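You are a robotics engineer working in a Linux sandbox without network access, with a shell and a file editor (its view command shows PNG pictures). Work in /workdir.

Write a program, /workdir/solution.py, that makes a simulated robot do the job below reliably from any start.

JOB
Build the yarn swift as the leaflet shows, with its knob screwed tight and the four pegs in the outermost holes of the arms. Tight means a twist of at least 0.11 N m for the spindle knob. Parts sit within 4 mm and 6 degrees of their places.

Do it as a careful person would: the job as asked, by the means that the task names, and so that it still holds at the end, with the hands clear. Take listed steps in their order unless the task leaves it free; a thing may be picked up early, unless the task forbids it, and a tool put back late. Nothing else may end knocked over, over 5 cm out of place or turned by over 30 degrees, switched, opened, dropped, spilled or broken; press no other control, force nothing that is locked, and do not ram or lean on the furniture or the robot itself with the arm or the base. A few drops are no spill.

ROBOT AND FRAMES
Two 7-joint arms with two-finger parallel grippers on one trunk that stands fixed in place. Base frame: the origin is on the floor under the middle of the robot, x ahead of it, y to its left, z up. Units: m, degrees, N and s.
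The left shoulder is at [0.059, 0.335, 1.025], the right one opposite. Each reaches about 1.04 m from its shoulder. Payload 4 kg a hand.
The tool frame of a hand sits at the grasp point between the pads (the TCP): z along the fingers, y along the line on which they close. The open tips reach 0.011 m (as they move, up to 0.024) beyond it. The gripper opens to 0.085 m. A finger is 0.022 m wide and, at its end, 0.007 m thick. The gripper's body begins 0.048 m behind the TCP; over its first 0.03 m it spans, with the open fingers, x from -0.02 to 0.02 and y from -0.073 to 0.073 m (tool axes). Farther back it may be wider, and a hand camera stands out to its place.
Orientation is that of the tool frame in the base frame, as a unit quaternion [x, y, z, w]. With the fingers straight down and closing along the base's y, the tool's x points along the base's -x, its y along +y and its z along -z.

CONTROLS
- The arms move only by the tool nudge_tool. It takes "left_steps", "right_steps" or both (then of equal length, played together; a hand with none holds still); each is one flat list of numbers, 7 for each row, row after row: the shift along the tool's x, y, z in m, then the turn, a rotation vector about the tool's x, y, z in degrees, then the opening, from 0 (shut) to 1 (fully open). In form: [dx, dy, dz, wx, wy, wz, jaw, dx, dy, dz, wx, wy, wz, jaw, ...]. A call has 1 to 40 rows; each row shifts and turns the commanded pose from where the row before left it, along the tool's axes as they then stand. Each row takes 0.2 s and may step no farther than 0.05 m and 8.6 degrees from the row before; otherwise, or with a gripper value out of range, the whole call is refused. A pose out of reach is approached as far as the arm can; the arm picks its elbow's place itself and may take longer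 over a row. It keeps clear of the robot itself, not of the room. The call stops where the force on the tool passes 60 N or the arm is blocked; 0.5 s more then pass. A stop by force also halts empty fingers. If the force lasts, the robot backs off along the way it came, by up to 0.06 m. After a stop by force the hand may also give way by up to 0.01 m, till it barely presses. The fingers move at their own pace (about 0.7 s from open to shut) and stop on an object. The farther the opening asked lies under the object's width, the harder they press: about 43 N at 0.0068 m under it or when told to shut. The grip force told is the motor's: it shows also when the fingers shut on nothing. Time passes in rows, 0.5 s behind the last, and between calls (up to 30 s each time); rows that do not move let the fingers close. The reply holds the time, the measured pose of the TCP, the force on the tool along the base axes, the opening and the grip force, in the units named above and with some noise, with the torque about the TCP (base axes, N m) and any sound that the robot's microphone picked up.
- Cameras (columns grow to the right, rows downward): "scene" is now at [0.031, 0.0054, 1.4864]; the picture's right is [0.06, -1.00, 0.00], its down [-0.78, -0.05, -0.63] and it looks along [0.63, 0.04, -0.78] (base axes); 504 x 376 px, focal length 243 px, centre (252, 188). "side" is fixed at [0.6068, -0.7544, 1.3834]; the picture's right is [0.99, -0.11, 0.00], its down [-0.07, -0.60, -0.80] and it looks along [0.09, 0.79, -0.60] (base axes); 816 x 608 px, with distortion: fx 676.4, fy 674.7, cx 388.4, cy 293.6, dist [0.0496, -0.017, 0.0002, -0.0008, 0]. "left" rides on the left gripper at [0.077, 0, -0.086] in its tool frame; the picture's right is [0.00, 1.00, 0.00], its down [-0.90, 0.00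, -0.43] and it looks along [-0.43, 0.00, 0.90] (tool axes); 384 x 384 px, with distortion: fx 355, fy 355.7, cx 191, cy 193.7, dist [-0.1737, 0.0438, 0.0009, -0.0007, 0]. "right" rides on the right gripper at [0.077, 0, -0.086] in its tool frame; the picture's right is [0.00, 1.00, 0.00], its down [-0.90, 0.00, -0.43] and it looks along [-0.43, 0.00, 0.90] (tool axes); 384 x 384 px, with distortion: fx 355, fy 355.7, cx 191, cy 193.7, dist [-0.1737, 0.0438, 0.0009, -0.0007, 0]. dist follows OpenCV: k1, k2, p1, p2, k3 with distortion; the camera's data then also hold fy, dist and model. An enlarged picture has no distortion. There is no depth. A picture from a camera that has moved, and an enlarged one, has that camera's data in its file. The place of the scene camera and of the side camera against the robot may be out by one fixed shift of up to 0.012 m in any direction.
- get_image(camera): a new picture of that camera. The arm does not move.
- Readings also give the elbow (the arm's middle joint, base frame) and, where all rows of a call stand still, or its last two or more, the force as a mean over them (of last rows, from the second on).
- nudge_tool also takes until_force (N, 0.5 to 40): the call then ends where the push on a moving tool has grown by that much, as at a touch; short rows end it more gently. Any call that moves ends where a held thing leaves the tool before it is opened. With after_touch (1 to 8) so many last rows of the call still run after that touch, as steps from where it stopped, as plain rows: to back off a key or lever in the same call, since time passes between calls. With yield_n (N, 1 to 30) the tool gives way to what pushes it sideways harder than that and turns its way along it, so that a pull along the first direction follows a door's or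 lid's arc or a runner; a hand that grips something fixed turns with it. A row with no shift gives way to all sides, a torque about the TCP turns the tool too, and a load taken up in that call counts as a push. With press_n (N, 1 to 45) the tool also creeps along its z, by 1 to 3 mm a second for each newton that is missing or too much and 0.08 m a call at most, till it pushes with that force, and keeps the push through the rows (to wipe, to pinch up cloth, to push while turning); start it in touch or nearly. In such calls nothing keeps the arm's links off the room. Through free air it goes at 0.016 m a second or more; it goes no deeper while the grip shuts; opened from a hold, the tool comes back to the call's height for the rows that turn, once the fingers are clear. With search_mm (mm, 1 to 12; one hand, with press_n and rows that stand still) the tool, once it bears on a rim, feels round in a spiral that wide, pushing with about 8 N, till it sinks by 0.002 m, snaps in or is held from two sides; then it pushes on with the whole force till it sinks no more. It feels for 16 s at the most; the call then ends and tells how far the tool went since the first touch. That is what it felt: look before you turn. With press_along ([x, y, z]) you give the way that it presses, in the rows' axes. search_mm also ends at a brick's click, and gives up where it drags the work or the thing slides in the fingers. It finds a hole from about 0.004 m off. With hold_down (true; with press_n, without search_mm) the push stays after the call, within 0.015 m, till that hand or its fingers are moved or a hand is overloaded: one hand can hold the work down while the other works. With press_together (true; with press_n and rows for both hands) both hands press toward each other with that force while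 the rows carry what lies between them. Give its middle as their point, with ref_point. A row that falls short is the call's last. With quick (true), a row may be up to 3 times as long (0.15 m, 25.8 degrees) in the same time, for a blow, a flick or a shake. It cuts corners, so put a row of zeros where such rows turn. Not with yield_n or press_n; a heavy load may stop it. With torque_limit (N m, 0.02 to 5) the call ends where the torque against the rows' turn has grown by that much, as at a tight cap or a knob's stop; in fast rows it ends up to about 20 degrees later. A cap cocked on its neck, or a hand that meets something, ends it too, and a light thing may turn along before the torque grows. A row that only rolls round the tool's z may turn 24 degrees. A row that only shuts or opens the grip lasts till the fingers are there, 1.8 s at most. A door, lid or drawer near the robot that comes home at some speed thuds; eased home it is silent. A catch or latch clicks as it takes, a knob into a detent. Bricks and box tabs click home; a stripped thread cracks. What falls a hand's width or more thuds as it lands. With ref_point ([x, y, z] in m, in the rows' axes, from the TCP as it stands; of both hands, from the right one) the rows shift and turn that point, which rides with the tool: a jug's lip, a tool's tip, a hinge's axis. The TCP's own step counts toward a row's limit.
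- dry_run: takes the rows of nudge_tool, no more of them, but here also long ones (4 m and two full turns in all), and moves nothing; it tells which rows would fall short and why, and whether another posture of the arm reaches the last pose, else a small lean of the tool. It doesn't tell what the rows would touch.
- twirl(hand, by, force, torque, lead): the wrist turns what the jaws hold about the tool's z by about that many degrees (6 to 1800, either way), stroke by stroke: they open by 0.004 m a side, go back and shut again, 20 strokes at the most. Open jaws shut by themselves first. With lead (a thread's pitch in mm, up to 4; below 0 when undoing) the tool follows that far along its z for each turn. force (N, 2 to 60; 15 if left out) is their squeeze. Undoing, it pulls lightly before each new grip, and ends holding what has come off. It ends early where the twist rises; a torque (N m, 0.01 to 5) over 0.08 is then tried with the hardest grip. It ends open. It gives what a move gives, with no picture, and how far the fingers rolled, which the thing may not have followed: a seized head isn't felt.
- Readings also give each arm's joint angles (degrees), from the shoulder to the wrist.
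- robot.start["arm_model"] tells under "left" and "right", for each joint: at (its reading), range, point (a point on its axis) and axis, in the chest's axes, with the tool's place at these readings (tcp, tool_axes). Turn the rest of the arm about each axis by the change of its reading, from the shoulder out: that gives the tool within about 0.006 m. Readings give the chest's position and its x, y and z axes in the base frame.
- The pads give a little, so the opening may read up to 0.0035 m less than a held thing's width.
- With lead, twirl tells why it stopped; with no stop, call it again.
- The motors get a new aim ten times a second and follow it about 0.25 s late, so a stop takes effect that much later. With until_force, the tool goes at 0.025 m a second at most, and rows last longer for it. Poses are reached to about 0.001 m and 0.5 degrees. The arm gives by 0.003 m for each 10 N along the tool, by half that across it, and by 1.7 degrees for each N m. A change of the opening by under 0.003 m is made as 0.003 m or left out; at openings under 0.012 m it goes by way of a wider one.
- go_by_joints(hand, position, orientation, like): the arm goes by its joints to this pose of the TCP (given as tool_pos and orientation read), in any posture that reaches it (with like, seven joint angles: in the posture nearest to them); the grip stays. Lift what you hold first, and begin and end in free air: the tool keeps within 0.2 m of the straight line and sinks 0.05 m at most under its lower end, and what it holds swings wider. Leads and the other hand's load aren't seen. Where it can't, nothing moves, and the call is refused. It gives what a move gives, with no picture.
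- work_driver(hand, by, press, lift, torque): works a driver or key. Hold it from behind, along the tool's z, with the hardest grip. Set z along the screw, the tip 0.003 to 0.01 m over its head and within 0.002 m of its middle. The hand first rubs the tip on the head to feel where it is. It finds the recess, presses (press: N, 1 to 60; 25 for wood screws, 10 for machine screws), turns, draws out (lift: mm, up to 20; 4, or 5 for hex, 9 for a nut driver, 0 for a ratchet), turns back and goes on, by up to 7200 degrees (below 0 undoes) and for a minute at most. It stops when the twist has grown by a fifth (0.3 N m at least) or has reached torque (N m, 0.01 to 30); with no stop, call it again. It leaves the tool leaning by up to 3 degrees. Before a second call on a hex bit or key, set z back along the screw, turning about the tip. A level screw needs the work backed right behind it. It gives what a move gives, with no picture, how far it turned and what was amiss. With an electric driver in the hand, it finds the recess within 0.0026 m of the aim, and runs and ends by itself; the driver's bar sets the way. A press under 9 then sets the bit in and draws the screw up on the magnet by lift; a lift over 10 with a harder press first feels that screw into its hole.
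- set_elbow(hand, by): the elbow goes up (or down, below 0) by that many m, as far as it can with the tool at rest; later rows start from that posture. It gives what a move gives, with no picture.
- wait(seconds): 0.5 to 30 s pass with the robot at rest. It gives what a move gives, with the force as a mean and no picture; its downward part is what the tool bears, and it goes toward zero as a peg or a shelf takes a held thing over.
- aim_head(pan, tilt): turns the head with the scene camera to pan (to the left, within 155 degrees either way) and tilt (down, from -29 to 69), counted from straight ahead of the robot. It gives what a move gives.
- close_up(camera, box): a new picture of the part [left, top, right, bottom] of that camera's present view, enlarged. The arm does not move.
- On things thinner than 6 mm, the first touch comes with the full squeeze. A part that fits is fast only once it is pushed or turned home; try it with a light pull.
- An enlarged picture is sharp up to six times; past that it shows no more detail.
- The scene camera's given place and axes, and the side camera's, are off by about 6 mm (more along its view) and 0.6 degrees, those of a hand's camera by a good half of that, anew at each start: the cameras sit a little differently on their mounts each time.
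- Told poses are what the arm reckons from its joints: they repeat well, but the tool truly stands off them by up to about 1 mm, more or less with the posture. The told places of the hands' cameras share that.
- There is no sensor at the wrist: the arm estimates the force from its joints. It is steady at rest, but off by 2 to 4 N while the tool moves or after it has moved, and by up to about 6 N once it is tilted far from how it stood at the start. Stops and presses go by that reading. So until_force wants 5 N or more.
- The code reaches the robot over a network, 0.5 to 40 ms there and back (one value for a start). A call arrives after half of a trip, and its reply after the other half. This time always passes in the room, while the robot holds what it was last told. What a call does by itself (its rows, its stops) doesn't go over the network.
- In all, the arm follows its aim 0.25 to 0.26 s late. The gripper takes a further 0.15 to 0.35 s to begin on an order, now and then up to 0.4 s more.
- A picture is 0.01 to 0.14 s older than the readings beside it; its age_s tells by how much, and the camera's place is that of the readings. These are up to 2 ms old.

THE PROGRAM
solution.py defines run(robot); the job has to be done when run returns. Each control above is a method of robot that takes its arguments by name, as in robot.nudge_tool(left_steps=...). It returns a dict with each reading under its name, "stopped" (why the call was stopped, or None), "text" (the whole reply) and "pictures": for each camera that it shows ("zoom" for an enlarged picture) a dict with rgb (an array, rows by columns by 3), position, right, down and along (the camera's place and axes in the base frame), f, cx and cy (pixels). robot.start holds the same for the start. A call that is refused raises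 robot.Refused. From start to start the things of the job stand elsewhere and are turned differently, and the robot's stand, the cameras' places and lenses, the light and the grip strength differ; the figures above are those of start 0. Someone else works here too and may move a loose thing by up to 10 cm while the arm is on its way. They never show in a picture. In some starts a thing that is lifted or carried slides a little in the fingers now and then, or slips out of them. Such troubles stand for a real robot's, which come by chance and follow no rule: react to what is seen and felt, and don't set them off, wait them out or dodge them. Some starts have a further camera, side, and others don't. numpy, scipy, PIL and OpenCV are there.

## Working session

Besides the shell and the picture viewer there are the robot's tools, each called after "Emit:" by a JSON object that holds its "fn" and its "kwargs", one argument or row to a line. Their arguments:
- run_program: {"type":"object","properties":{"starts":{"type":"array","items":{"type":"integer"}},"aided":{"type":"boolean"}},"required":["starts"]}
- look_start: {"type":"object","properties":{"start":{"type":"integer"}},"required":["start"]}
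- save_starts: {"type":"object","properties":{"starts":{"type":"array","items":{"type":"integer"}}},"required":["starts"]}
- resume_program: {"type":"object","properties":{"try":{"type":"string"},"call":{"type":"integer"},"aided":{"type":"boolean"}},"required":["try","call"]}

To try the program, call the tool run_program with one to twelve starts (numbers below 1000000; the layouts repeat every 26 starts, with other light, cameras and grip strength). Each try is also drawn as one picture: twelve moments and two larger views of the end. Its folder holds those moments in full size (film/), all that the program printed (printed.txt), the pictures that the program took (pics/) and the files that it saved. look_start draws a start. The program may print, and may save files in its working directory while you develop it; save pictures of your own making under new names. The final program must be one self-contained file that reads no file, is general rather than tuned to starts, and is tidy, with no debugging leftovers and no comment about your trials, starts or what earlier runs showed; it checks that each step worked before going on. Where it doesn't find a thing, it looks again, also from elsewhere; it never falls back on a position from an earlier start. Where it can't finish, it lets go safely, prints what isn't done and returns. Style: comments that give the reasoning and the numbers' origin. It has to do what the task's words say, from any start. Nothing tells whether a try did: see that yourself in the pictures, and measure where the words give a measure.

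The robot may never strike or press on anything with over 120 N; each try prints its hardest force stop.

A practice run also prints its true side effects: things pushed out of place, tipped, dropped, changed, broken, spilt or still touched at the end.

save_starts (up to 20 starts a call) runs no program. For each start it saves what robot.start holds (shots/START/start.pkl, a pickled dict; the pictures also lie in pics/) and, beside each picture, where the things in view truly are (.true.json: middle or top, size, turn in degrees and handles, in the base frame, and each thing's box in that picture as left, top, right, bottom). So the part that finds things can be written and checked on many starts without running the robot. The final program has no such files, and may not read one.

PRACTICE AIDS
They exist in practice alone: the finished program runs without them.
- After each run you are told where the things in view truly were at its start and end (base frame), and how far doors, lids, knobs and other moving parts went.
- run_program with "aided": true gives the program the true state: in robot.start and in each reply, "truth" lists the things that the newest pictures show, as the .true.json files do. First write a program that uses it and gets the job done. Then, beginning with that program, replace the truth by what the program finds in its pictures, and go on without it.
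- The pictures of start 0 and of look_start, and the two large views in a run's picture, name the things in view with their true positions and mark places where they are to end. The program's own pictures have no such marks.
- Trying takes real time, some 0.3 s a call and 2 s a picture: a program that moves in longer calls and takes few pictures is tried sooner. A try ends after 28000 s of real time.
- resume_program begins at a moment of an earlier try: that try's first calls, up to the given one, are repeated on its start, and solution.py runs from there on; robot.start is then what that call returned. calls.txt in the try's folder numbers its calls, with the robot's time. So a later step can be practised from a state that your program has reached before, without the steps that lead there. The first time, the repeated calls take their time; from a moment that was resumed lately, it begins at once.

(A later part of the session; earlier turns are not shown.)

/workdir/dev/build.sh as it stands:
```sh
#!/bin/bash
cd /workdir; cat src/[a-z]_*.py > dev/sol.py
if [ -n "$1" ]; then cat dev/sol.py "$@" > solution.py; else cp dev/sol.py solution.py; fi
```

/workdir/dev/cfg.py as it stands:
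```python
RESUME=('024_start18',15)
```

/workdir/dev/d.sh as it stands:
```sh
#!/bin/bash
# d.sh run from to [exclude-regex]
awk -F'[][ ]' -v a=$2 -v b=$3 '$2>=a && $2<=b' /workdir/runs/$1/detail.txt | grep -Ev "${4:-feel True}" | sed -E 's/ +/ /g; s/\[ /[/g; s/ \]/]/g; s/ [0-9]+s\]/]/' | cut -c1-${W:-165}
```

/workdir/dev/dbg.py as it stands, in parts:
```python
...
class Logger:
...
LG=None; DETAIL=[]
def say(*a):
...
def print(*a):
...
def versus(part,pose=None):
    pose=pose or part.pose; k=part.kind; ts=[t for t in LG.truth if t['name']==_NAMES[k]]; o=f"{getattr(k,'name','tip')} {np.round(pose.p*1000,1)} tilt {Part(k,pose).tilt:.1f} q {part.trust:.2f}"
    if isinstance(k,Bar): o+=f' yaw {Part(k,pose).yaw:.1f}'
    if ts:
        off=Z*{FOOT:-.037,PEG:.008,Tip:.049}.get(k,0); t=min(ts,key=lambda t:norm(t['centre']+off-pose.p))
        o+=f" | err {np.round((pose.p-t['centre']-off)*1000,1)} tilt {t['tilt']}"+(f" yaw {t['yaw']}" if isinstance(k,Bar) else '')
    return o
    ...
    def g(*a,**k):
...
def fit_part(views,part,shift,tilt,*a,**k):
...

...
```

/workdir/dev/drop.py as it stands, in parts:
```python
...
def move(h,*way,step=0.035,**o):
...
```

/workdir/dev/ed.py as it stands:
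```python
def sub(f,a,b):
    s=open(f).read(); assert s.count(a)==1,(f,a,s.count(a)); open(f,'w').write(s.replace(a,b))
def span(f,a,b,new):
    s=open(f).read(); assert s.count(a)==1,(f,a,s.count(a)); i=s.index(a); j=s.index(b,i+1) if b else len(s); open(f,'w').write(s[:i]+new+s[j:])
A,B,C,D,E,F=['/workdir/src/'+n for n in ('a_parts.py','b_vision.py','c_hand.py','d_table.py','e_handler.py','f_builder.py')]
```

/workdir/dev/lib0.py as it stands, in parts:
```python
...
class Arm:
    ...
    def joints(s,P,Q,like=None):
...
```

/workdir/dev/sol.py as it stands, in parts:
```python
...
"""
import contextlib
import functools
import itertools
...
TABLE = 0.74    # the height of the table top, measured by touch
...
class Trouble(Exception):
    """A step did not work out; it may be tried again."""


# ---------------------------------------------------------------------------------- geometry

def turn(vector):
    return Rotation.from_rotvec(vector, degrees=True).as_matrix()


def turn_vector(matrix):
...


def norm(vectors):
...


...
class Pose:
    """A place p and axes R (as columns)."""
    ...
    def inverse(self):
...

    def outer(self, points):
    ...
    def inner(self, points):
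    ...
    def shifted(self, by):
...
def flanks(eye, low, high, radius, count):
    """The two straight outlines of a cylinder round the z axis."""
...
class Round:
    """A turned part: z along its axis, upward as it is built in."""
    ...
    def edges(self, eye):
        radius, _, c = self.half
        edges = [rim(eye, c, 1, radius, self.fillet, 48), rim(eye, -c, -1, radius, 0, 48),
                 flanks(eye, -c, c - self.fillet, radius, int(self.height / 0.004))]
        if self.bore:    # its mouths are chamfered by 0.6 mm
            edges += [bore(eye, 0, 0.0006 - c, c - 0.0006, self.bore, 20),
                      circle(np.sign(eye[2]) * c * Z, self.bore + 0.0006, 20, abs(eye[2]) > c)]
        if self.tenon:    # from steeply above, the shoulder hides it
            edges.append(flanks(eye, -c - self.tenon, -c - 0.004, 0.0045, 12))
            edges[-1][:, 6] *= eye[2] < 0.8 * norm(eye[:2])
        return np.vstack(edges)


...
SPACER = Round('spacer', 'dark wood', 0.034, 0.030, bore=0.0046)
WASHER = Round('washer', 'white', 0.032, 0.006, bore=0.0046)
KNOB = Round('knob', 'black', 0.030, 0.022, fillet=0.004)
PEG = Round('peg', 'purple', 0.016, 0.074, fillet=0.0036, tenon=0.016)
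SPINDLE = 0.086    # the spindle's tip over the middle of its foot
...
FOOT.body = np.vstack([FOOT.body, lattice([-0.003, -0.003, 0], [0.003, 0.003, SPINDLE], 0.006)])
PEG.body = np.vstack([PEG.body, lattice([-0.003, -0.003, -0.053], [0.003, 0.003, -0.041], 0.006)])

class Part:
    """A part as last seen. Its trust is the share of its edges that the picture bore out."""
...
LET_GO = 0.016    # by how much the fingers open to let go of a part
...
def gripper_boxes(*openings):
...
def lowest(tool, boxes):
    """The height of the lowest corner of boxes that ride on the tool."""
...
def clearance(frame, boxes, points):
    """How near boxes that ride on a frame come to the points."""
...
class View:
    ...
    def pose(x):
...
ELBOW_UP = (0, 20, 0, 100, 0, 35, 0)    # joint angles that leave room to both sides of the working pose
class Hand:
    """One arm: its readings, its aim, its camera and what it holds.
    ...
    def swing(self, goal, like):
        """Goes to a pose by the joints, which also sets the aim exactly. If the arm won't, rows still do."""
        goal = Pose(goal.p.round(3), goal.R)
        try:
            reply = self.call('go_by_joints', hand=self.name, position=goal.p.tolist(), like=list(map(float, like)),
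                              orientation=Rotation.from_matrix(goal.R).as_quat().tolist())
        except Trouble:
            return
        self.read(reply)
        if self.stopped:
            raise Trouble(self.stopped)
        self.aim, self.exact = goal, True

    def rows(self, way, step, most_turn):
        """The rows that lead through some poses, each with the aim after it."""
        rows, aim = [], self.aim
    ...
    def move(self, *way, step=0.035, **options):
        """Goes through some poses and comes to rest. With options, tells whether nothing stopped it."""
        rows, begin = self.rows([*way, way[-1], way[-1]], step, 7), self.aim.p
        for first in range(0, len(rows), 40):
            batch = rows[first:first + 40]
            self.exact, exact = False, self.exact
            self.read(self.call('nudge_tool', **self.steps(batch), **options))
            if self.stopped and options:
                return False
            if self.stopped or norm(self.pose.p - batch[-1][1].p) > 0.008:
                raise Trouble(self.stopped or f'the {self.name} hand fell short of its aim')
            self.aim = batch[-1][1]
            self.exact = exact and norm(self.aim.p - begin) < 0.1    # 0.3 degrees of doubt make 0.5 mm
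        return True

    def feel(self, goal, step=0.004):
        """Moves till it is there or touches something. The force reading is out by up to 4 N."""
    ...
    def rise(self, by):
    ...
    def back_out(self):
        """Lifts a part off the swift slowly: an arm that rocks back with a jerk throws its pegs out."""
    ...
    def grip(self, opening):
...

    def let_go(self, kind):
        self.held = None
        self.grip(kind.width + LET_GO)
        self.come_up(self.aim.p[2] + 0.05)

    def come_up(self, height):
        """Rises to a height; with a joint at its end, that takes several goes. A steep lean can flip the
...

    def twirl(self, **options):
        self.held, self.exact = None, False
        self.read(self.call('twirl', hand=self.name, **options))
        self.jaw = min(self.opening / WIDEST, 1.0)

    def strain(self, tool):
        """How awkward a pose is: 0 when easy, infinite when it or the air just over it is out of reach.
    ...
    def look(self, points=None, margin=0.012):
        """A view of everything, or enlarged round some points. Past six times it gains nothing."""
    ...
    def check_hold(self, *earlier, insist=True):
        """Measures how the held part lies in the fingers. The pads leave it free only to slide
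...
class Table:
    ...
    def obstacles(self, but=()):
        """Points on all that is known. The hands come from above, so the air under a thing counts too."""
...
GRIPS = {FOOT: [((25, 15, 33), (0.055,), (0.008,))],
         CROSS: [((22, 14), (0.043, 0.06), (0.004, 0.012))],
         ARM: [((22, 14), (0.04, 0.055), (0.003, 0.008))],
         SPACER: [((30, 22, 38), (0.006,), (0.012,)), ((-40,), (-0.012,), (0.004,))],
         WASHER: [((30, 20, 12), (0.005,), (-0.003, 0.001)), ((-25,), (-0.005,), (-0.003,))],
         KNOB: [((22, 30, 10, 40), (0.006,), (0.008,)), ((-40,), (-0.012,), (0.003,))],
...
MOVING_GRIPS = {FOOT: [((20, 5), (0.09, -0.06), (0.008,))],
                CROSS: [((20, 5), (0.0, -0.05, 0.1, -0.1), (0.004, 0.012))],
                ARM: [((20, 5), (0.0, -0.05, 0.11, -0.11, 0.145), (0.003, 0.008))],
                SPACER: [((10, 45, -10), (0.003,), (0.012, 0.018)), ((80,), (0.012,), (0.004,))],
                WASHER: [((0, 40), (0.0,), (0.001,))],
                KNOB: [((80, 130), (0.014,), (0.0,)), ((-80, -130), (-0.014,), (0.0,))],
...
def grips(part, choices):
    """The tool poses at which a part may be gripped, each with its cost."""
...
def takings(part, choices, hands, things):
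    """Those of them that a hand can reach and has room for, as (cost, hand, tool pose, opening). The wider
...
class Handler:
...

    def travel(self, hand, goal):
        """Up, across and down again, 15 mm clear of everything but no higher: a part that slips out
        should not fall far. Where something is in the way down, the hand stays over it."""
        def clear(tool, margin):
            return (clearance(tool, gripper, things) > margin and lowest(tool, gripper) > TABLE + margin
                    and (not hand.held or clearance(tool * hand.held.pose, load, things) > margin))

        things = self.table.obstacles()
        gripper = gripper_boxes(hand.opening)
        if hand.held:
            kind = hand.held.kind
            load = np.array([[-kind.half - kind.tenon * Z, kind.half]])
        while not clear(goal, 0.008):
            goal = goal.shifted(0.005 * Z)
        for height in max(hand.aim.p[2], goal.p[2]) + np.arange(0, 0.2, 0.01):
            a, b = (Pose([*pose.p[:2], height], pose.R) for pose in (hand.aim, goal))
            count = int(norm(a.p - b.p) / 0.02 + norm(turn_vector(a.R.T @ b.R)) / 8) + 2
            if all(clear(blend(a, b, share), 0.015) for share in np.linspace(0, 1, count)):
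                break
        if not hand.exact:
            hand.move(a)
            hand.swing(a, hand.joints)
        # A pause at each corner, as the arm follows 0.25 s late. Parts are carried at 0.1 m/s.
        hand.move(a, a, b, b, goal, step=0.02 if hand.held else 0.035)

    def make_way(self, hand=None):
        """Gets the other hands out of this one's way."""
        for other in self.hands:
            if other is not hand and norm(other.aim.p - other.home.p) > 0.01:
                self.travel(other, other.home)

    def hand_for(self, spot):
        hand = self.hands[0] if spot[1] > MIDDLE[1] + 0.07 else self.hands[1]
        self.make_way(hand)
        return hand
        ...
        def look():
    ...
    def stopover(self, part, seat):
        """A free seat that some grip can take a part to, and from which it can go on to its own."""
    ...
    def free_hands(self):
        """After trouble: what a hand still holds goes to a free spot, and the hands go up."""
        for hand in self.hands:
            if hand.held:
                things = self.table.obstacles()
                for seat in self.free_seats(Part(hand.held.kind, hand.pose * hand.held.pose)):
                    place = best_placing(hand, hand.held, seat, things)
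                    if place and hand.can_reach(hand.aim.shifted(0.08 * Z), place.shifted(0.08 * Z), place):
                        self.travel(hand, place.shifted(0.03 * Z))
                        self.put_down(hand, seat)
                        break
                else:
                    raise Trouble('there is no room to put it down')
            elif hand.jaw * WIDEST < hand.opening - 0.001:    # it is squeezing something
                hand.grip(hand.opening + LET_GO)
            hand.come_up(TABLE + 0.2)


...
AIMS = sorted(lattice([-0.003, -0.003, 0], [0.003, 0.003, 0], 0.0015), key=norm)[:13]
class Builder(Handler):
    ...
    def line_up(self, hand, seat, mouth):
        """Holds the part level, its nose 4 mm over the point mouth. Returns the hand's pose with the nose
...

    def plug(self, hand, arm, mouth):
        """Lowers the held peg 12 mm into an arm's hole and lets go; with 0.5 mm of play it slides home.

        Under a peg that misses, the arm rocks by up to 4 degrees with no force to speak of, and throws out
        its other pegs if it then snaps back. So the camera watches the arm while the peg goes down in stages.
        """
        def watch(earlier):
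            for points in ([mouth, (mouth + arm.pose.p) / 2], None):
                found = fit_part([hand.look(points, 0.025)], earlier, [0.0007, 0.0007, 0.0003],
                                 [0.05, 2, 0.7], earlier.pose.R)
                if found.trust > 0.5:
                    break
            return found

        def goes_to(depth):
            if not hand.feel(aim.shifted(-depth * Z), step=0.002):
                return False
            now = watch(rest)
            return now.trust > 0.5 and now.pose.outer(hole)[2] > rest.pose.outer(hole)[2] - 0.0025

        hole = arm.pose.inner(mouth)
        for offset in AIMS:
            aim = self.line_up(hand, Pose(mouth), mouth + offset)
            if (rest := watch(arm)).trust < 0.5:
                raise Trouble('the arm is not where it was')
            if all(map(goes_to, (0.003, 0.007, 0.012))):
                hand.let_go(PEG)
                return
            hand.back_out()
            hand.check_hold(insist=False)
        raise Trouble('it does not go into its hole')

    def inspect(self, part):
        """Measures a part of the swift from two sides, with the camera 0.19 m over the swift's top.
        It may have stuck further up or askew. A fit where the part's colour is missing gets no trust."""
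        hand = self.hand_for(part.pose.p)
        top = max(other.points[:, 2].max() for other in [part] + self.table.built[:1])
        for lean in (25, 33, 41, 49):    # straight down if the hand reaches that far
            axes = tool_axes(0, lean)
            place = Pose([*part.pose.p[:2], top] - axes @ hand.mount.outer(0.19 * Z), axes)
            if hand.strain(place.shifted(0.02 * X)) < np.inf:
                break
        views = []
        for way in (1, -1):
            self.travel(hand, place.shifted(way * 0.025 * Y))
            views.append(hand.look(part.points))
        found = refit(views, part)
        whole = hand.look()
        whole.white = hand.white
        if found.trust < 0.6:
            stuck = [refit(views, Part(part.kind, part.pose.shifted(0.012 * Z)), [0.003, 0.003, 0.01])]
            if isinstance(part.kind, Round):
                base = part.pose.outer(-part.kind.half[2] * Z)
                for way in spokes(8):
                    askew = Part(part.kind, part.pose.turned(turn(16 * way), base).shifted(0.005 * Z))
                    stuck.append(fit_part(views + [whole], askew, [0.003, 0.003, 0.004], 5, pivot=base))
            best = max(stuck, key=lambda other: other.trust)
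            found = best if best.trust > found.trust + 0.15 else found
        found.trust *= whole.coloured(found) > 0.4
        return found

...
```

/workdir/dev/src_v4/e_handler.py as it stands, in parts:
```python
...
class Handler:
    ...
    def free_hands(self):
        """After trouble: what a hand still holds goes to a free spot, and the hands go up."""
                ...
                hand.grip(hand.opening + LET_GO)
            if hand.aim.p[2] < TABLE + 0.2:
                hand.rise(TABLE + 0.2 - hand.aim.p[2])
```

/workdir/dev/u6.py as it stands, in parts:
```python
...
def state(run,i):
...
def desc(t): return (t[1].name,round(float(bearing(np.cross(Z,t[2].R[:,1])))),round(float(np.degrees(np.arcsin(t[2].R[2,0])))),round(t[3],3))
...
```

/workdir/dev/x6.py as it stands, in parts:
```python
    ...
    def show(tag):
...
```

```bash
cd /workdir; cat > /tmp/e2.py <<'E'
from ed import *
sub(A,'import contextlib\n','')
sub(A,'''    """A step did not work out; it may be tried again."""
''','''    """A step did not work out; it may be tried again."""


class FellShort(Trouble):
    """An arm has come to the end of a joint's range on its way."""
''')
sub(A,"PEG = Round('peg', 'purple', 0.016, 0.074, fillet=0.0036, tenon=0.016)","PEG = Round('peg', 'purple', 0.016, 0.0755, fillet=0.0025, tenon=0.0145)")
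sub(A,"[-0.003, -0.003, -0.053]","[-0.003, -0.003, -0.052]")
sub(A,"flanks(eye, -c - self.tenon, -c - 0.004, 0.0045, 12)","flanks(eye, 0.002 - c - self.tenon, -c - 0.004, 0.0045, 12)")
span(C,'    def let_go(self, kind):','    def twirl(','''    def let_go(self, kind):
        self.held = None
        self.grip(kind.width + LET_GO)
        self.rise(0.05)

''')
sub(C,'''            if self.stopped or norm(self.pose.p - batch[-1][1].p) > 0.008:
                raise Trouble(self.stopped or f'the {self.name} hand fell short of its aim')
''','''            if self.stopped:
                raise Trouble(self.stopped)
            miss = self.pose.inverse() * batch[-1][1]
            if norm(miss.p) > 0.008 or norm(turn_vector(miss.R)) > 4:
                raise FellShort(f'the {self.name} hand fell short of its aim')
''')
sub(E,"    def travel(self, hand, goal):","    def travel(self, hand, goal, goes=12):")
span(E,'''        if not hand.exact:
            hand.move(a)''','    def make_way(','''        try:
            if not hand.exact:
                hand.move(a)
                hand.swing(a, hand.joints)
            # A pause at each corner, as the arm follows 0.25 s late. Parts are carried at 0.1 m/s.
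            hand.move(a, a, b, b, goal, step=0.02 if hand.held else 0.035)
        except FellShort:    # the arm works its way round a joint's end a little at a time
            if not goes:
                raise
            self.travel(hand, goal, goes - 1)
        # A steep lean can flip the wrist over, which leaves it little room to roll. High up, it is put right.
        if hand.joints[5] < 0 and not hand.held and hand.aim.p[2] > hand.home.p[2] - 0.005:
            hand.swing(hand.aim, ELBOW_UP)

''')
sub(E,'''            hand.come_up(TABLE + 0.2)
''','''            if hand.aim.p[2] < TABLE + 0.2:
                self.travel(hand, Pose([*hand.aim.p[:2], TABLE + 0.2], hand.aim.R))
''')
span(F,'    def plug(','    def inspect(','''    def plug(self, hand, arm, mouth):
        """Lowers the held peg into an arm's hole, and lets go.

        Under a peg that misses, the arm rocks by up to 4 degrees with no force to speak of, and throws out
        its other pegs if it then snaps back. So the camera watches the arm while the peg goes down in stages.
        A peg that falls even the last 5 mm can bounce out: it is let go only once its shoulder bears.
        """
        def watch(earlier):
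            for points in ([mouth, (mouth + arm.pose.p) / 2], None):
                found = fit_part([hand.look(points, 0.025)], earlier, [0.0007, 0.0007, 0.0003],
                                 [0.05, 2, 0.7], earlier.pose.R)
                if found.trust > 0.5:
                    break
            return found

        def give(depth):
            """How far the hole gives way as the peg goes to a depth, to about 0.4 mm; infinite if unknown."""
            if hand.feel(aim.shifted(-depth * Z), step=0.002) and (now := watch(rest)).trust > 0.5:
                return rest.pose.outer(hole)[2] - now.pose.outer(hole)[2]
            return np.inf

        hole = arm.pose.inner(mouth)
        for offset in AIMS:
            aim = self.line_up(hand, Pose(mouth), mouth + offset)
            if (rest := watch(arm)).trust < 0.5:
                raise Trouble('the arm is not where it was')
            if all(give(depth) < 0.0025 for depth in (0.003, 0.007, 0.011)):
                for beyond in (0.0015, 0.0035, 0.0055):
                    if (rocked := give(PEG.tenon + beyond)) > 0.001:
                        break
                if 0.001 < rocked < np.inf:
                    hand.move(hand.aim.shifted((rocked - 0.0004) * Z), step=0.001)
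                hand.let_go(PEG)
                return
            hand.back_out()
            hand.check_hold(insist=False)
        raise Trouble('it does not go into its hole')

''')
E
PYTHONPATH=dev python3 /tmp/e2.py; sed -i 's/PEG:.008/PEG:.00725/' dev/dbg.py
cat >> dev/dbg.py <<'E'
_lg=Hand.let_go
def let_go(h,kind):
    if kind is PEG and h.held:
        h.look(h.pose.p); ts=[t for t in LG.truth if t['name']=='yarn peg']
        if ts: t=min(ts,key=lambda t:norm(t['centre']-h.pose.p)); say('  release at',t['centre'],t['tilt'])
    return _lg(h,kind)
Hand.let_go=let_go
E
cat > dev/rnd.py <<'E'
# development only: which parts are dropped, by start
_run3=run
def run(robot):
    global DROP,SEED
    SEED=int(abs(robot.start['right_tool_pos'][0]*1e4+robot.start['left_tool_pos'][1]*1e5))%100000; g=np.random.default_rng(SEED)
    DROP={k:[float(g.uniform(.05,.95)) if x else 0 for x in v] for k,v in PLANS[SEED%len(PLANS)].items()}
    _print('drops',{k:np.round(v,2).tolist() for k,v in DROP.items()}); _run3(robot)
E
echo "PLANS=[{'spacer':[1],'peg':[0,1]},{'washer':[1],'peg':[1]},{'knob':[1],'peg':[0,0,0,1]},{'washer':[0,1],'peg':[0,0,1]}]" > dev/cfg.py
dev/build.sh dev/dbg.py dev/drop.py dev/rnd.py dev/cfg.py; python3 -c "import solution"
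```

```text
(no output)
```

Emit:
{"fn": "run_program", "kwargs": {
  "starts": [0,1,2,5,8,9,13,25],
  "aided": true
}}

```text
start 0: the program ran to its end; ended at 2113 s after 1472 calls; force stops 0; side effects: none; picture: runs/037_start0/film.png
truly, at the start (base frame, m): spindle foot middle [0.678, -0.037, 0.789], turned 156.0 degrees; cross foot middle [0.69, 0.225, 0.758], turned 1.0 degrees; spindle spacer middle [0.536, -0.324, 0.755], turned 141.0 degrees; nylon washer middle [0.735, -0.335, 0.757], turned -90.0 degrees; nylon washer middle [0.795, -0.335, 0.757], turned -90.0 degrees; swift arm middle [0.688, 0.293, 0.755], turned 1.0 degrees; swift arm middle [0.687, 0.359, 0.755], turned 1.0 degrees; yarn peg middle [0.615, -0.255, 0.792], turned -90.0 degrees; yarn peg middle [0.672, -0.255, 0.792], turned -90.0 degrees; yarn peg middle [0.729, -0.255, 0.792], turned -90.0 degrees; yarn peg middle [0.786, -0.255, 0.792], turned -90.0 degrees; spindle knob middle [0.672, -0.335, 0.757], turned 0.0 degrees; arm board middle [0.688, 0.293, 0.743], turned -89.0 degrees; peg board middle [0.7, -0.295, 0.751], turned -90.0 degrees
truly, at the end (base frame, m): spindle foot middle [0.724, 0.064, 0.789], turned -90.0 degrees; cross foot middle [0.724, 0.063, 0.752], turned 0.0 degrees; spindle spacer middle [0.725, 0.064, 0.779], turned 162.0 degrees; nylon washer middle [0.725, 0.064, 0.797], turned -78.0 degrees; nylon washer middle [0.724, 0.064, 0.821], turned -110.0 degrees; swift arm middle [0.724, 0.064, 0.809], turned -50.0 degrees; swift arm middle [0.724, 0.064, 0.809], turned 41.0 degrees; yarn peg middle [0.615, -0.255, 0.792], turned -90.0 degrees; yarn peg middle [0.672, -0.255, 0.792], turned -90.0 degrees; yarn peg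 middle [0.729, -0.255, 0.792], turned -90.0 degrees; yarn peg middle [0.786, -0.255, 0.792], turned -90.0 degrees; spindle knob middle [0.715, 0.029, 0.779], turned 97.0 degrees; arm board middle [0.688, 0.293, 0.743], turned -89.0 degrees; peg board middle [0.7, -0.295, 0.751], turned -90.0 degrees
drops {'knob': [0.78], 'peg': [0.0, 0.0, 0.0, 0.79]}
[399] DROPPED at [ 0.63 -0.09  0.9 ]
[400] knob: it slipped out of the fingers
[502] knob: it is nowhere to be seen
[610] knob: it is nowhere to be seen
[721] knob: it is nowhere to be seen
[829] knob: it is nowhere to be seen
[883]   fetch knob [627.4 -66.5 755.1] tilt 90.0 q 0.72 | err [  4.4  -2.5 -23.9] tilt 87 yaw -46
[904] knob: the fingers had no room to grip it
[961]   fetch knob [716.9 -13.6 755.1] tilt 90.0 q 0.68 | err [  4.9  -4.6 -23.9] tilt 87 yaw -47
[979] knob: the fingers had no room to grip it
[1093] knob: it is nowhere to be seen
[1199] knob: it is nowhere to be seen
[1230]   fetch knob [619.2  23.3 755.2] tilt 90.0 q 0.59 | err [  5.2  -2.7 -23.8] tilt 87 yaw -50
[1248] knob: the fingers had no room to grip it
[1364] knob: it is nowhere to be seen
[1470] knob: it is nowhere to be seen
[1470] Gave up at: knob. Not built in: 1 x knob, 4 x peg.
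calls 1473 clock 2112.8 cpu 105

start 1: the program ran to its end; ended at 846 s after 646 calls; force stops 0; side effects: none; picture: runs/037_start1/film.png
truly, at the start (base frame, m): spindle foot middle [0.683, 0.073, 0.789], turned -27.0 degrees; cross foot middle [0.692, 0.223, 0.758], turned -3.0 degrees; spindle spacer middle [0.535, -0.236, 0.755], turned -93.0 degrees; nylon washer middle [0.742, -0.338, 0.757], turned -91.0 degrees; nylon washer middle [0.802, -0.339, 0.757], turned -91.0 degrees; swift arm middle [0.695, 0.291, 0.755], turned -3.0 degrees; swift arm middle [0.699, 0.357, 0.755], turned -3.0 degrees; yarn peg middle [0.623, -0.257, 0.792], turned -91.0 degrees; yarn peg middle [0.68, -0.258, 0.792], turned -91.0 degrees; yarn peg middle [0.737, -0.258, 0.792], turned -91.0 degrees; yarn peg middle [0.794, -0.259, 0.792], turned -91.0 degrees; spindle knob middle [0.541, -0.328, 0.751], turned -79.0 degrees; arm board middle [0.695, 0.291, 0.743], turned -93.0 degrees
truly, at the end (base frame, m): spindle foot middle [0.635, -0.031, 0.789], turned -90.0 degrees; cross foot middle [0.635, -0.031, 0.752], turned 0.0 degrees; spindle spacer middle [0.635, -0.03, 0.779], turned -94.0 degrees; nylon washer middle [0.735, -0.337, 0.76], turned -86.0 degrees; nylon washer middle [0.636, -0.031, 0.797], turned -105.0 degrees; swift arm middle [0.635, -0.031, 0.809], turned -45.0 degrees; swift arm middle [0.635, -0.031, 0.809], turned 45.0 degrees; yarn peg middle [0.623, -0.257, 0.792], turned -91.0 degrees; yarn peg middle [0.68, -0.258, 0.792], turned -91.0 degrees; yarn peg middle [0.737, -0.258, 0.792], turned -91.0 degrees; yarn peg middle [0.794, -0.259, 0.792], turned -91.0 degrees; spindle knob middle [0.541, -0.328,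 0.751], turned -79.0 degrees; arm board middle [0.695, 0.291, 0.743], turned -93.0 degrees; peg board middle [0.707, -0.298, 0.751], turned -91.0 degrees
drops {'washer': [0.16], 'peg': [0.54]}
[104] cross foot: it is no longer where it was
[254] sound thud
[254] DROPPED at [ 0.74 -0.34  0.88]
[255] washer: it slipped out of the fingers
[280]   fetch washer [ 734.2 -337.3  761.3] tilt 55.1 q 0.86 | err [-0.8 -0.3  1.3] tilt 55 yaw 175
[280] washer: the fingers had no room to grip it
[445]   fetch washer [ 734.  -336.8  761.2] tilt 55.1 q 0.86 | err [-1.   0.2  1.2] tilt 55 yaw 175
[445] washer: the fingers had no room to grip it
[463]   fetch washer [ 734.3 -336.8  761.5] tilt 55.1 q 0.88 | err [-0.7  0.2  1.5] tilt 55 yaw 175
[463] washer: the fingers had no room to grip it
[481]   fetch washer [ 734.2 -336.8  761.4] tilt 55.1 q 0.86 | err [-0.8  0.2  1.4] tilt 55 yaw 175
[481] washer: the fingers had no room to grip it
[499]   fetch washer [ 734.3 -336.9  761.4] tilt 55.0 q 0.84 | err [-0.7  0.1  1.4] tilt 55 yaw 175
[499] washer: the fingers had no room to grip it
[517]   fetch washer [ 734.2 -336.6  761.2] tilt 55.1 q 0.86 | err [-0.8  0.4  1.2] tilt 55 yaw 175
[517] washer: the fingers had no room to grip it
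[535]   fetch washer [ 734.2 -336.8  761.2] tilt 55.0 q 0.85 | err [-0.8  0.2  1.2] tilt 55 yaw 175
[535] washer: the fingers had no room to grip it
[553]   fetch washer [ 734.3 -337.   761.4] tilt 55.1 q 0.86 | err [-0.7  0.   1.4] tilt 55 yaw 175
[553] washer: the fingers had no room to grip it
[571]   fetch washer [ 734.  -336.8  761.5] tilt 55.0 q 0.86 | err [-1.   0.2  1.5] tilt 55 yaw 175
[571] washer: the fingers had no room to grip it
[589]   fetch washer [ 734.3 -337.   761.3] tilt 55.0 q 0.86 | err [-0.7  0.   1.3] tilt 55 yaw 175
[589] washer: the fingers had no room to grip it
[607]   fetch washer [ 734.2 -336.9  761.3] tilt 55.1 q 0.86 | err [-0.8  0.1  1.3] tilt 55 yaw 175
[607] washer: the fingers had no room to grip it
[625]   fetch washer [ 734.2 -336.8  761.4] tilt 55.1 q 0.86 | err [-0.8  0.2  1.4] tilt 55 yaw 175
[625] washer: the fingers had no room to grip it
[643]   fetch washer [ 734.2 -336.8  761.3] tilt 55.1 q 0.87 | err [-0.8  0.2  1.3] tilt 55 yaw 175
[643] washer: the fingers had no room to grip it
[643] Gave up at: washer. Not built in: 1 x washer, 1 x knob, 4 x peg.
calls 647 clock 846.0 cpu 64

start 2: the program ran to its end; ended at 779 s after 588 calls; force stops 0; side effects: none; picture: runs/037_start2/film.png
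truly, at the start (base frame, m): spindle foot middle [0.707, -0.089, 0.789], turned 108.0 degrees; cross foot middle [0.705, 0.182, 0.758], turned 0.0 degrees; spindle spacer middle [0.538, -0.291, 0.755], turned -19.0 degrees; nylon washer middle [0.735, -0.385, 0.757], turned -90.0 degrees; nylon washer middle [0.795, -0.385, 0.757], turned -90.0 degrees; swift arm middle [0.705, 0.25, 0.755], turned 0.0 degrees; swift arm middle [0.705, 0.316, 0.755], turned 0.0 degrees; yarn peg middle [0.615, -0.305, 0.792], turned -90.0 degrees; yarn peg middle [0.672, -0.305, 0.792], turned -90.0 degrees; yarn peg middle [0.729, -0.305, 0.792], turned -90.0 degrees; yarn peg middle [0.786, -0.305, 0.792], turned -90.0 degrees; spindle knob middle [0.672, -0.385, 0.757], turned 0.0 degrees; peg board middle [0.7, -0.345, 0.751], turned -90.0 degrees
truly, at the end (base frame, m): spindle foot middle [0.632, 0.006, 0.789], turned 90.0 degrees; cross foot middle [0.632, 0.005, 0.752], turned 0.0 degrees; spindle spacer middle [0.774, -0.081, 0.757], turned 55.0 degrees; nylon washer middle [0.735, -0.385, 0.757], turned -90.0 degrees; nylon washer middle [0.795, -0.385, 0.757], turned -90.0 degrees; swift arm middle [0.705, 0.25, 0.755], turned 0.0 degrees; swift arm middle [0.705, 0.316, 0.755], turned 0.0 degrees; yarn peg middle [0.615, -0.305, 0.792], turned -90.0 degrees; yarn peg middle [0.672, -0.305, 0.792], turned -90.0 degrees; yarn peg middle [0.729, -0.305, 0.792], turned -90.0 degrees; yarn peg middle [0.786, -0.305, 0.792], turned -90.0 degrees; spindle knob middle [0.672, -0.385, 0.757], turned 0.0 degrees; peg board middle [0.7, -0.345, 0.751], turned -90.0 degrees; arm board middle [0.705, 0.25, 0.743], turned -90.0 degrees
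drops {'spacer': [0.41], 'peg': [0.0, 0.3]}
[104] cross foot: it is no longer where it was
[203] sound thud
[203] DROPPED at [ 0.56 -0.22  0.9 ]
[204] spacer: it slipped out of the fingers
[257]   fetch spacer [772.  -81.3 757. ] tilt 90.0 q 0.86 | err [-2.  -0.3  0. ] tilt 90 yaw -35
[278] spacer: the fingers had no room to grip it
[305]   fetch spacer [771.9 -81.1 757. ] tilt 90.0 q 0.90 | err [-2.1 -0.1 -0. ] tilt 90 yaw -35
[326] spacer: the fingers had no room to grip it
[352]   fetch spacer [771.9 -81.2 756.8] tilt 90.0 q 0.89 | err [-2.1 -0.2 -0.2] tilt 90 yaw -35
[373] spacer: the fingers had no room to grip it
[400]   fetch spacer [772.1 -81.3 757. ] tilt 90.0 q 0.90 | err [-1.9 -0.3  0. ] tilt 90 yaw -35
[400] spacer: the fingers had no room to grip it
[418]   fetch spacer [772.2 -81.2 757. ] tilt 90.0 q 0.90 | err [-1.8 -0.2  0. ] tilt 90 yaw -35
[418] spacer: the fingers had no room to grip it
[436]   fetch spacer [772. -81. 757.] tilt 90.0 q 0.88 | err [-2.  0.  0.] tilt 90 yaw -35
[457] spacer: the fingers had no room to grip it
[483]   fetch spacer [772.1 -81.2 757.1] tilt 90.0 q 0.89 | err [-1.9 -0.2  0.1] tilt 90 yaw -35
[504] spacer: the fingers had no room to grip it
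[531]   fetch spacer [772.  -81.4 757. ] tilt 90.0 q 0.90 | err [-2.  -0.4 -0. ] tilt 90 yaw -35
[531] spacer: the fingers had no room to grip it
[549]   fetch spacer [772.  -81.2 757.1] tilt 90.0 q 0.89 | err [-2.  -0.2  0.1] tilt 90 yaw -35
[549] spacer: the fingers had no room to grip it
[567]   fetch spacer [772.  -81.1 757.2] tilt 90.0 q 0.89 | err [-2.  -0.1  0.2] tilt 90 yaw -35
[567] spacer: the fingers had no room to grip it
[585]   fetch spacer [771.9 -81.2 757.2] tilt 90.0 q 0.90 | err [-2.1 -0.2  0.2] tilt 90 yaw -35
[585] spacer: the fingers had no room to grip it
[585] Gave up at: spacer. Not built in: 2 x arm, 1 x spacer, 2 x washer, 1 x knob, 4 x peg.
calls 589 clock 778.6 cpu 56

start 5: the program ran to its end; ended at 1383 s after 922 calls; force stops 0; side effects: none; picture: runs/037_start5/film.png
truly, at the start (base frame, m): spindle foot middle [0.687, 0.002, 0.789], turned 155.0 degrees; cross foot middle [0.695, 0.218, 0.758], turned 2.0 degrees; spindle spacer middle [0.542, -0.243, 0.755], turned 178.0 degrees; nylon washer middle [0.735, -0.335, 0.757], turned -90.0 degrees; nylon washer middle [0.795, -0.335, 0.757], turned -90.0 degrees; swift arm middle [0.693, 0.286, 0.755], turned 2.0 degrees; swift arm middle [0.691, 0.352, 0.755], turned 2.0 degrees; yarn peg middle [0.615, -0.255, 0.792], turned -90.0 degrees; yarn peg middle [0.672, -0.255, 0.792], turned -90.0 degrees; yarn peg middle [0.729, -0.255, 0.792], turned -90.0 degrees; yarn peg middle [0.786, -0.255, 0.792], turned -90.0 degrees; spindle knob middle [0.543, -0.338, 0.751], turned -88.0 degrees; peg board middle [0.7, -0.295, 0.751], turned -90.0 degrees; arm board middle [0.693, 0.286, 0.743], turned -88.0 degrees
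truly, at the end (base frame, m): spindle foot middle [0.635, -0.029, 0.789], turned -90.0 degrees; cross foot middle [0.635, -0.029, 0.752], turned -1.0 degrees; spindle spacer middle [0.635, -0.029, 0.779], turned -172.0 degrees; nylon washer middle [0.635, -0.029, 0.797], turned -172.0 degrees; nylon washer middle [0.635, -0.029, 0.821], turned 75.0 degrees; swift arm middle [0.636, -0.03, 0.809], turned 136.0 degrees; swift arm middle [0.636, -0.03, 0.809], turned -133.0 degrees; yarn peg middle [0.741, 0.085, 0.847], turned 43.0 degrees; yarn peg middle [0.525, 0.078, 0.848], turned 14.0 degrees; yarn peg middle [0.747, -0.138, 0.848], turned -47.0 degrees; yarn peg middle [0.531, -0.143, 0.849], turned -131.0 degrees; spindle knob middle [0.635, -0.029, 0.836], turned -86.0 degrees; arm board middle [0.693, 0.286, 0.743], turned -88.0 degrees; peg board middle [0.7, -0.295, 0.751], turned -90.0 degrees
drops {'washer': [0.21], 'peg': [0.86]}
[200] sound thud
[200] DROPPED at [ 0.72 -0.32  0.88]
[201] washer: it slipped out of the fingers
[521] DROPPED at [ 0.74 -0.14  0.93]
[527] peg: it does not lie in the fingers as it should
[921] The swift is built.
calls 923 clock 1383.4 cpu 52

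start 8: the program ran to its end; ended at 1629 s after 1111 calls; force stops 0; side effects: none; picture: runs/037_start8/film.png
truly, at the start (base frame, m): spindle foot middle [0.704, 0.082, 0.789], turned 177.0 degrees; cross foot middle [0.709, 0.222, 0.758], turned 1.0 degrees; spindle spacer middle [0.587, -0.299, 0.761], turned -101.0 degrees; nylon washer middle [0.735, -0.335, 0.757], turned -90.0 degrees; nylon washer middle [0.795, -0.335, 0.757], turned -90.0 degrees; swift arm middle [0.708, 0.29, 0.755], turned 1.0 degrees; swift arm middle [0.707, 0.356, 0.755], turned 1.0 degrees; yarn peg middle [0.615, -0.255, 0.792], turned -90.0 degrees; yarn peg middle [0.672, -0.255, 0.792], turned -90.0 degrees; yarn peg middle [0.729, -0.255, 0.792], turned -90.0 degrees; yarn peg middle [0.786, -0.255, 0.792], turned -90.0 degrees; spindle knob middle [0.532, -0.288, 0.751], turned 30.0 degrees; arm board middle [0.708, 0.29, 0.743], turned -89.0 degrees
truly, at the end (base frame, m): spindle foot middle [0.635, -0.031, 0.789], turned -89.0 degrees; cross foot middle [0.635, -0.031, 0.752], turned 0.0 degrees; spindle spacer middle [0.635, -0.031, 0.779], turned -135.0 degrees; nylon washer middle [0.635, -0.031, 0.797], turned -105.0 degrees; nylon washer middle [0.635, -0.03, 0.821], turned 76.0 degrees; swift arm middle [0.635, -0.03, 0.809], turned 135.0 degrees; swift arm middle [0.635, -0.03, 0.809], turned -134.0 degrees; yarn peg middle [0.526, 0.081, 0.848], turned 59.0 degrees; yarn peg middle [0.744, 0.081, 0.847], turned 46.0 degrees; yarn peg middle [0.744, -0.14, 0.848], turned -47.0 degrees; yarn peg middle [0.527, -0.141, 0.849], turned 107.0 degrees; spindle knob middle [0.635, -0.031, 0.836], turned 6.0 degrees; peg board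 middle [0.7, -0.295, 0.751], turned -90.0 degrees; arm board middle [0.708, 0.29, 0.743], turned -89.0 degrees
drops {'knob': [0.48], 'peg': [0.0, 0.0, 0.0, 0.75]}
[382] knob: it is no longer where it was
[420] sound thud
[420] DROPPED at [ 0.56 -0.21  0.9 ]
[421] knob: it slipped out of the fingers
[491] knob: the fingers had no room to grip it
[578] knob: it is not on its seat
[918] DROPPED at [ 0.74 -0.16  0.92]
[919] peg: it slipped out of the fingers
[945]   fetch peg [ 710.8 -177.2  748.2] tilt 90.0 q 0.95 | err [-8.2  0.8 -7.1] tilt 90 yaw -178
[1110] The swift is built.
calls 1112 clock 1628.5 cpu 68

start 9: the program ran to its end; ended at 1508 s after 1105 calls; force stops 0; side effects: none; picture: runs/037_start9/film.png
truly, at the start (base frame, m): spindle foot middle [0.687, -0.038, 0.789], turned 176.0 degrees; cross foot middle [0.706, 0.176, 0.758], turned 2.0 degrees; spindle spacer middle [0.568, -0.356, 0.76], turned 148.0 degrees; nylon washer middle [0.735, -0.385, 0.757], turned -90.0 degrees; nylon washer middle [0.795, -0.385, 0.757], turned -90.0 degrees; swift arm middle [0.704, 0.244, 0.755], turned 2.0 degrees; swift arm middle [0.702, 0.31, 0.755], turned 2.0 degrees; yarn peg middle [0.615, -0.305, 0.792], turned -90.0 degrees; yarn peg middle [0.672, -0.305, 0.792], turned -90.0 degrees; yarn peg middle [0.729, -0.305, 0.792], turned -90.0 degrees; yarn peg middle [0.786, -0.305, 0.792], turned -90.0 degrees; spindle knob middle [0.672, -0.385, 0.757], turned 0.0 degrees; peg board middle [0.7, -0.345, 0.751], turned -90.0 degrees
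truly, at the end (base frame, m): spindle foot middle [0.633, -0.028, 0.789], turned -91.0 degrees; cross foot middle [0.633, -0.028, 0.752], turned -1.0 degrees; spindle spacer middle [0.633, -0.028, 0.779], turned 134.0 degrees; nylon washer middle [0.633, -0.028, 0.797], turned -46.0 degrees; nylon washer middle [0.633, -0.028, 0.821], turned 77.0 degrees; swift arm middle [0.633, -0.027, 0.809], turned 133.0 degrees; swift arm middle [0.633, -0.027, 0.809], turned -136.0 degrees; yarn peg middle [0.744, 0.081, 0.847], turned 76.0 degrees; yarn peg middle [0.528, 0.087, 0.848], turned 59.0 degrees; yarn peg middle [0.738, -0.141, 0.848], turned -48.0 degrees; yarn peg middle [0.523, -0.135, 0.849], turned -134.0 degrees; spindle knob middle [0.633, -0.028, 0.836], turned -14.0 degrees; peg board middle [0.7, -0.345, 0.751], turned -90.0 degrees; arm board middle [0.704, 0.244, 0.743], turned -88.0 degrees
drops {'washer': [0.43], 'peg': [0.24]}
[139]   fetch spacer [ 568.5 -356.4  760.4] tilt 18.4 q 0.93 | err [ 0.5 -0.4  0.4] tilt 18 yaw -180
[201] sound thud
[201] DROPPED at [ 0.69 -0.26  0.88]
[202] washer: it slipped out of the fingers
[522] DROPPED at [ 0.62 -0.29  0.92]
[523] peg: it slipped out of the fingers
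[625]   fetch peg [ 688.6 -243.   746.4] tilt 90.0 q 1.00 | err [ 6.6  4.  -9.8] tilt 92 yaw 35
[1104] The swift is built.
calls 1106 clock 1507.8 cpu 58

start 13: the program ran to its end; ended at 1910 s after 1367 calls; force stops 0; side effects: ys knob on the floor; picture: runs/037_start13/film.png
truly, at the start (base frame, m): spindle foot middle [0.698, -0.164, 0.789], turned 172.0 degrees; cross foot middle [0.713, 0.178, 0.758], turned 172.0 degrees; spindle spacer middle [0.536, -0.341, 0.755], turned 61.0 degrees; nylon washer middle [0.735, -0.385, 0.757], turned -90.0 degrees; nylon washer middle [0.795, -0.385, 0.757], turned -90.0 degrees; swift arm middle [0.686, 0.25, 0.755], turned 0.0 degrees; swift arm middle [0.687, 0.316, 0.755], turned 0.0 degrees; yarn peg middle [0.615, -0.305, 0.792], turned -90.0 degrees; yarn peg middle [0.672, -0.305, 0.792], turned -90.0 degrees; yarn peg middle [0.729, -0.305, 0.792], turned -90.0 degrees; yarn peg middle [0.786, -0.305, 0.792], turned -90.0 degrees; spindle knob middle [0.667, -0.346, 0.757], turned -92.0 degrees; peg board middle [0.7, -0.345, 0.751], turned -90.0 degrees; arm board middle [0.686, 0.25, 0.743], turned -90.0 degrees
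truly, at the end (base frame, m): spindle foot middle [0.634, -0.029, 0.789], turned -90.0 degrees; cross foot middle [0.635, -0.029, 0.752], turned -180.0 degrees; spindle spacer middle [0.634, -0.028, 0.779], turned 81.0 degrees; nylon washer middle [0.634, -0.028, 0.797], turned -70.0 degrees; nylon washer middle [0.634, -0.029, 0.821], turned 23.0 degrees; swift arm middle [0.634, -0.029, 0.809], turned 84.0 degrees; swift arm middle [0.634, -0.029, 0.809], turned 175.0 degrees; yarn peg middle [0.615, -0.305, 0.792], turned -90.0 degrees; yarn peg middle [0.676, -0.301, 0.793], turned -90.0 degrees; yarn peg middle [0.729, -0.305, 0.792], turned -90.0 degrees; yarn peg middle [0.786, -0.305, 0.792], turned -90.0 degrees; spindle knob middle [2.267, -0.766, 0.015], turned -43.0 degrees; peg board middle [0.7, -0.345, 0.751], turned -90.0 degrees; arm board middle [0.686, 0.25, 0.743], turned -90.0 degrees
drops {'knob': [0.22], 'peg': [0.0, 0.0, 0.0, 0.94]}
[236] arm: it is no longer where it was
[430] sound thud
[430] DROPPED at [ 0.66 -0.33  0.9 ]
[431] sound thud
[431] knob: it slipped out of the fingers
[515] knob: it is nowhere to be seen
[600] knob: it is nowhere to be seen
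[685] knob: it is nowhere to be seen
[770] knob: it is nowhere to be seen
[855] knob: it is nowhere to be seen
[940] knob: it is nowhere to be seen
[1025] knob: it is nowhere to be seen
[1110] knob: it is nowhere to be seen
[1195] knob: it is nowhere to be seen
[1280] knob: it is nowhere to be seen
[1365] knob: it is nowhere to be seen
[1365] Gave up at: knob. Not built in: 1 x knob, 4 x peg.
calls 1368 clock 1909.8 cpu 92

start 25: the program ran to its end; ended at 2581 s after 1778 calls; force stops 0; side effects: none; picture: runs/037_start25/film.png
truly, at the start (base frame, m): spindle foot middle [0.714, -0.137, 0.789], turned -10.0 degrees; cross foot middle [0.688, 0.168, 0.758], turned 0.0 degrees; spindle spacer middle [0.532, -0.38, 0.755], turned -173.0 degrees; nylon washer middle [0.735, -0.385, 0.757], turned -90.0 degrees; nylon washer middle [0.795, -0.385, 0.757], turned -90.0 degrees; swift arm middle [0.688, 0.236, 0.755], turned 0.0 degrees; swift arm middle [0.689, 0.302, 0.755], turned 0.0 degrees; yarn peg middle [0.615, -0.305, 0.792], turned -90.0 degrees; yarn peg middle [0.672, -0.305, 0.792], turned -90.0 degrees; yarn peg middle [0.729, -0.305, 0.792], turned -90.0 degrees; yarn peg middle [0.786, -0.305, 0.792], turned -90.0 degrees; spindle knob middle [0.607, -0.353, 0.757], turned 177.0 degrees; arm board middle [0.688, 0.236, 0.743], turned -90.0 degrees; peg board middle [0.7, -0.345, 0.751], turned -90.0 degrees
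truly, at the end (base frame, m): spindle foot middle [0.6, 0.085, 0.789], turned 87.0 degrees; cross foot middle [0.6, 0.085, 0.752], turned -3.0 degrees; spindle spacer middle [0.6, 0.085, 0.779], turned -150.0 degrees; nylon washer middle [0.6, 0.085, 0.797], turned -90.0 degrees; nylon washer middle [0.6, 0.085, 0.821], turned 56.0 degrees; swift arm middle [0.599, 0.084, 0.809], turned 131.0 degrees; swift arm middle [0.6, 0.084, 0.809], turned -138.0 degrees; yarn peg middle [0.702, -0.032, 0.848], turned -92.0 degrees; yarn peg middle [0.484, -0.02, 0.847], turned 179.0 degrees; yarn peg middle [0.714, 0.189, 0.849], turned 151.0 degrees; yarn peg middle [0.498, 0.201, 0.848], turned 150.0 degrees; spindle knob middle [0.6, 0.085, 0.836], turned 116.0 degrees; peg board middle [0.7, -0.345, 0.751], turned -90.0 degrees; arm board middle [0.682, 0.303, 0.743], turned -103.0 degrees
drops {'washer': [0.0, 0.74], 'peg': [0.0, 0.0, 0.24]}
[98] cross foot: it is no longer where it was
[223] spacer: it slipped out of the fingers
[457] DROPPED at [ 0.66 -0.1   0.88]
[458] washer: it slipped out of the fingers
[568] washer: it is nowhere to be seen
[612] washer: the fingers had no room to grip it
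[675] washer: the fingers had no room to grip it
[793] washer: it is nowhere to be seen
[1160] DROPPED at [ 0.72 -0.29  0.92]
[1161] peg: it slipped out of the fingers
[1188]   fetch peg [ 720.1 -211.2  748.9] tilt 90.0 q 0.89 | err [ 0.1  7.8 -6.3] tilt 90 yaw 97
[1229] sound thud
[1229] peg: it slipped out of the fingers
[1400]   fetch peg [703.1 -13.9 750.3] tilt 90.0 q 0.55 | err [ 8.1 -2.9 -4.9] tilt 90 yaw -24
[1421] peg: the fingers had no room to grip it
[1444]   fetch peg [702.7 -13.6 746.5] tilt 90.0 q 0.89 | err [ 7.7 -2.6 -8.7] tilt 90 yaw -24
[1484] peg: the fingers had no room to grip it
[1600] peg: it is nowhere to be seen
[1625]   fetch peg [702.5 -12.9 746.8] tilt 90.0 q 0.90 | err [ 7.5 -1.9 -8.5] tilt 90 yaw -24
[1777] The swift is built.
calls 1779 clock 2581.1 cpu 132
```

```bash
cd /workdir; grep -h "release at" runs/037_*/detail.txt | sed -E 's/.*, ([0-9.]+)\] (.*)/\1\/\2/' | tr '\n' ' '; echo; W=140 dev/d.sh 037_start2 250 282 "feel True|  hold|stock" | awk '!s[substr($0,7)]++' | head -12; cd dev; ./build.sh; cat > v6.py <<'E'
from u6 import *
def setup(run,i,kind,p,tilt,yaw):
    b=state(run,i); T=b.table
    old=[q for q in T.loose if q.kind is kind]; T.loose.remove(min(old,key=lambda q:norm(q.pose.p-p)))
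    part=Part(kind,Pose(p,turn(yaw*Z)@turn(tilt*Y))); T.loose.append(part); return b,part
if __name__=='__main__':
    b,part=setup('037_start2',3,SPACER,[.772,-.081,.757],90,-35); T=b.table; th=T.obstacles([part])
    seat=Pose(T.built[0].pose.p+.027*Z)
    print([desc(t) for t in takings(part,GRIPS[SPACER]+MOVING_GRIPS[SPACER],b.hands,th)], b.stopover(part,seat))
    b,part=setup('037_start1',4,WASHER,[.734,-.337,.761],55,175); T=b.table; th=T.obstacles([part])
    for c,tool in grips(part,GRIPS[WASHER]+MOVING_GRIPS[WASHER]): print(desc((0,b.hands[1],tool,0))[1:3],round(b.hands[1].strain(tool),1),round(lowest(tool,gripper_boxes(.032)),3),round(clearance(tool,gripper_boxes(.032,.039),th),3),end=' | ')
E
python3 v6.py; python3 show.py 037_start1 275:280;  cp ../pics/m.png ../pics/m1.png; python3 - <<'E'
import cv2,numpy as np,subprocess
a=cv2.imread('/workdir/pics/m1.png')[:384,:768]
subprocess.run('python3 show.py 037_start0 876:883',shell=True); b=cv2.imread('/workdir/pics/m.png')[:384,:768]
cv2.imwrite('/workdir/pics/m.png',np.hstack([a,b]))
E
```

```text
0.846/0 0.848/0 0.748/90 0.847/0 0.756/93 0.848/1 0.785/1 0.847/0 0.848/0 0.848/1 0.849/0 0.848/1 0.847/0 0.848/0 0.748/90 0.848/3 0.847/0 0.748/89 0.748/90 0.847/3 0.849/0 0.848/0 
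[257] ## fetch spacer [772. -81.3 757.] tilt 90.0 q 0.86 | err [-2. -0.3 0.] tilt 90 yaw -35
[257] plan spacer [772. -81.3 757.] tilt 90.0 q 0.86 | err [-2. -0.3 0.] tilt 90 None
[261] plan spindle foot [633.6 -30.1 752.] tilt 0.0 q 1.00 yaw 90.3 | err [-2.4 -1.1 -0.] tilt 0 yaw 90.0 ('left', -90, 25, 0.056, '->', -90
[270] plan spindle foot [635.2 -28.8 750.9] tilt 0.0 q 0.76 yaw 90.2 | err [-0.8 0.2 -1.1] tilt 0 yaw 90.0 ('left', -90, 25, 0.056, '->', -9
[278] slid swift [-13.62 40.09 0.]
[278] ## spacer: the fingers had no room to grip it
[] None
(175, -25) inf 0.751 0.0 | (-5, 85) 0.1 0.712 0.0 | (175, -25) inf 0.753 0.0 | (-5, 85) 0.1 0.714 0.0 | (175, -35) inf 0.751 0.0 | (-5, 75) 0.1 0.731 0.0 | (175, -35) inf 0.753 0.0 | (-5, 75) 0.1 0.733 0.0 | (175, -43) inf 0.752 0.0 | (-5, 67) 0.1 0.747 0.0 | (175, -43) inf 0.754 0.0 | (-5, 67) 0.1 0.749 0.0 | (175, -80) inf 0.683 0.0 | (-5, 30) 0.1 0.751 0.0 | (175, -55) inf 0.734 0.0 | (-5, 55) 0.1 0.751 0.0 | (175, -15) inf 0.749 0.0 | (-5, 85) 0.1 0.683 0.0 | 
```

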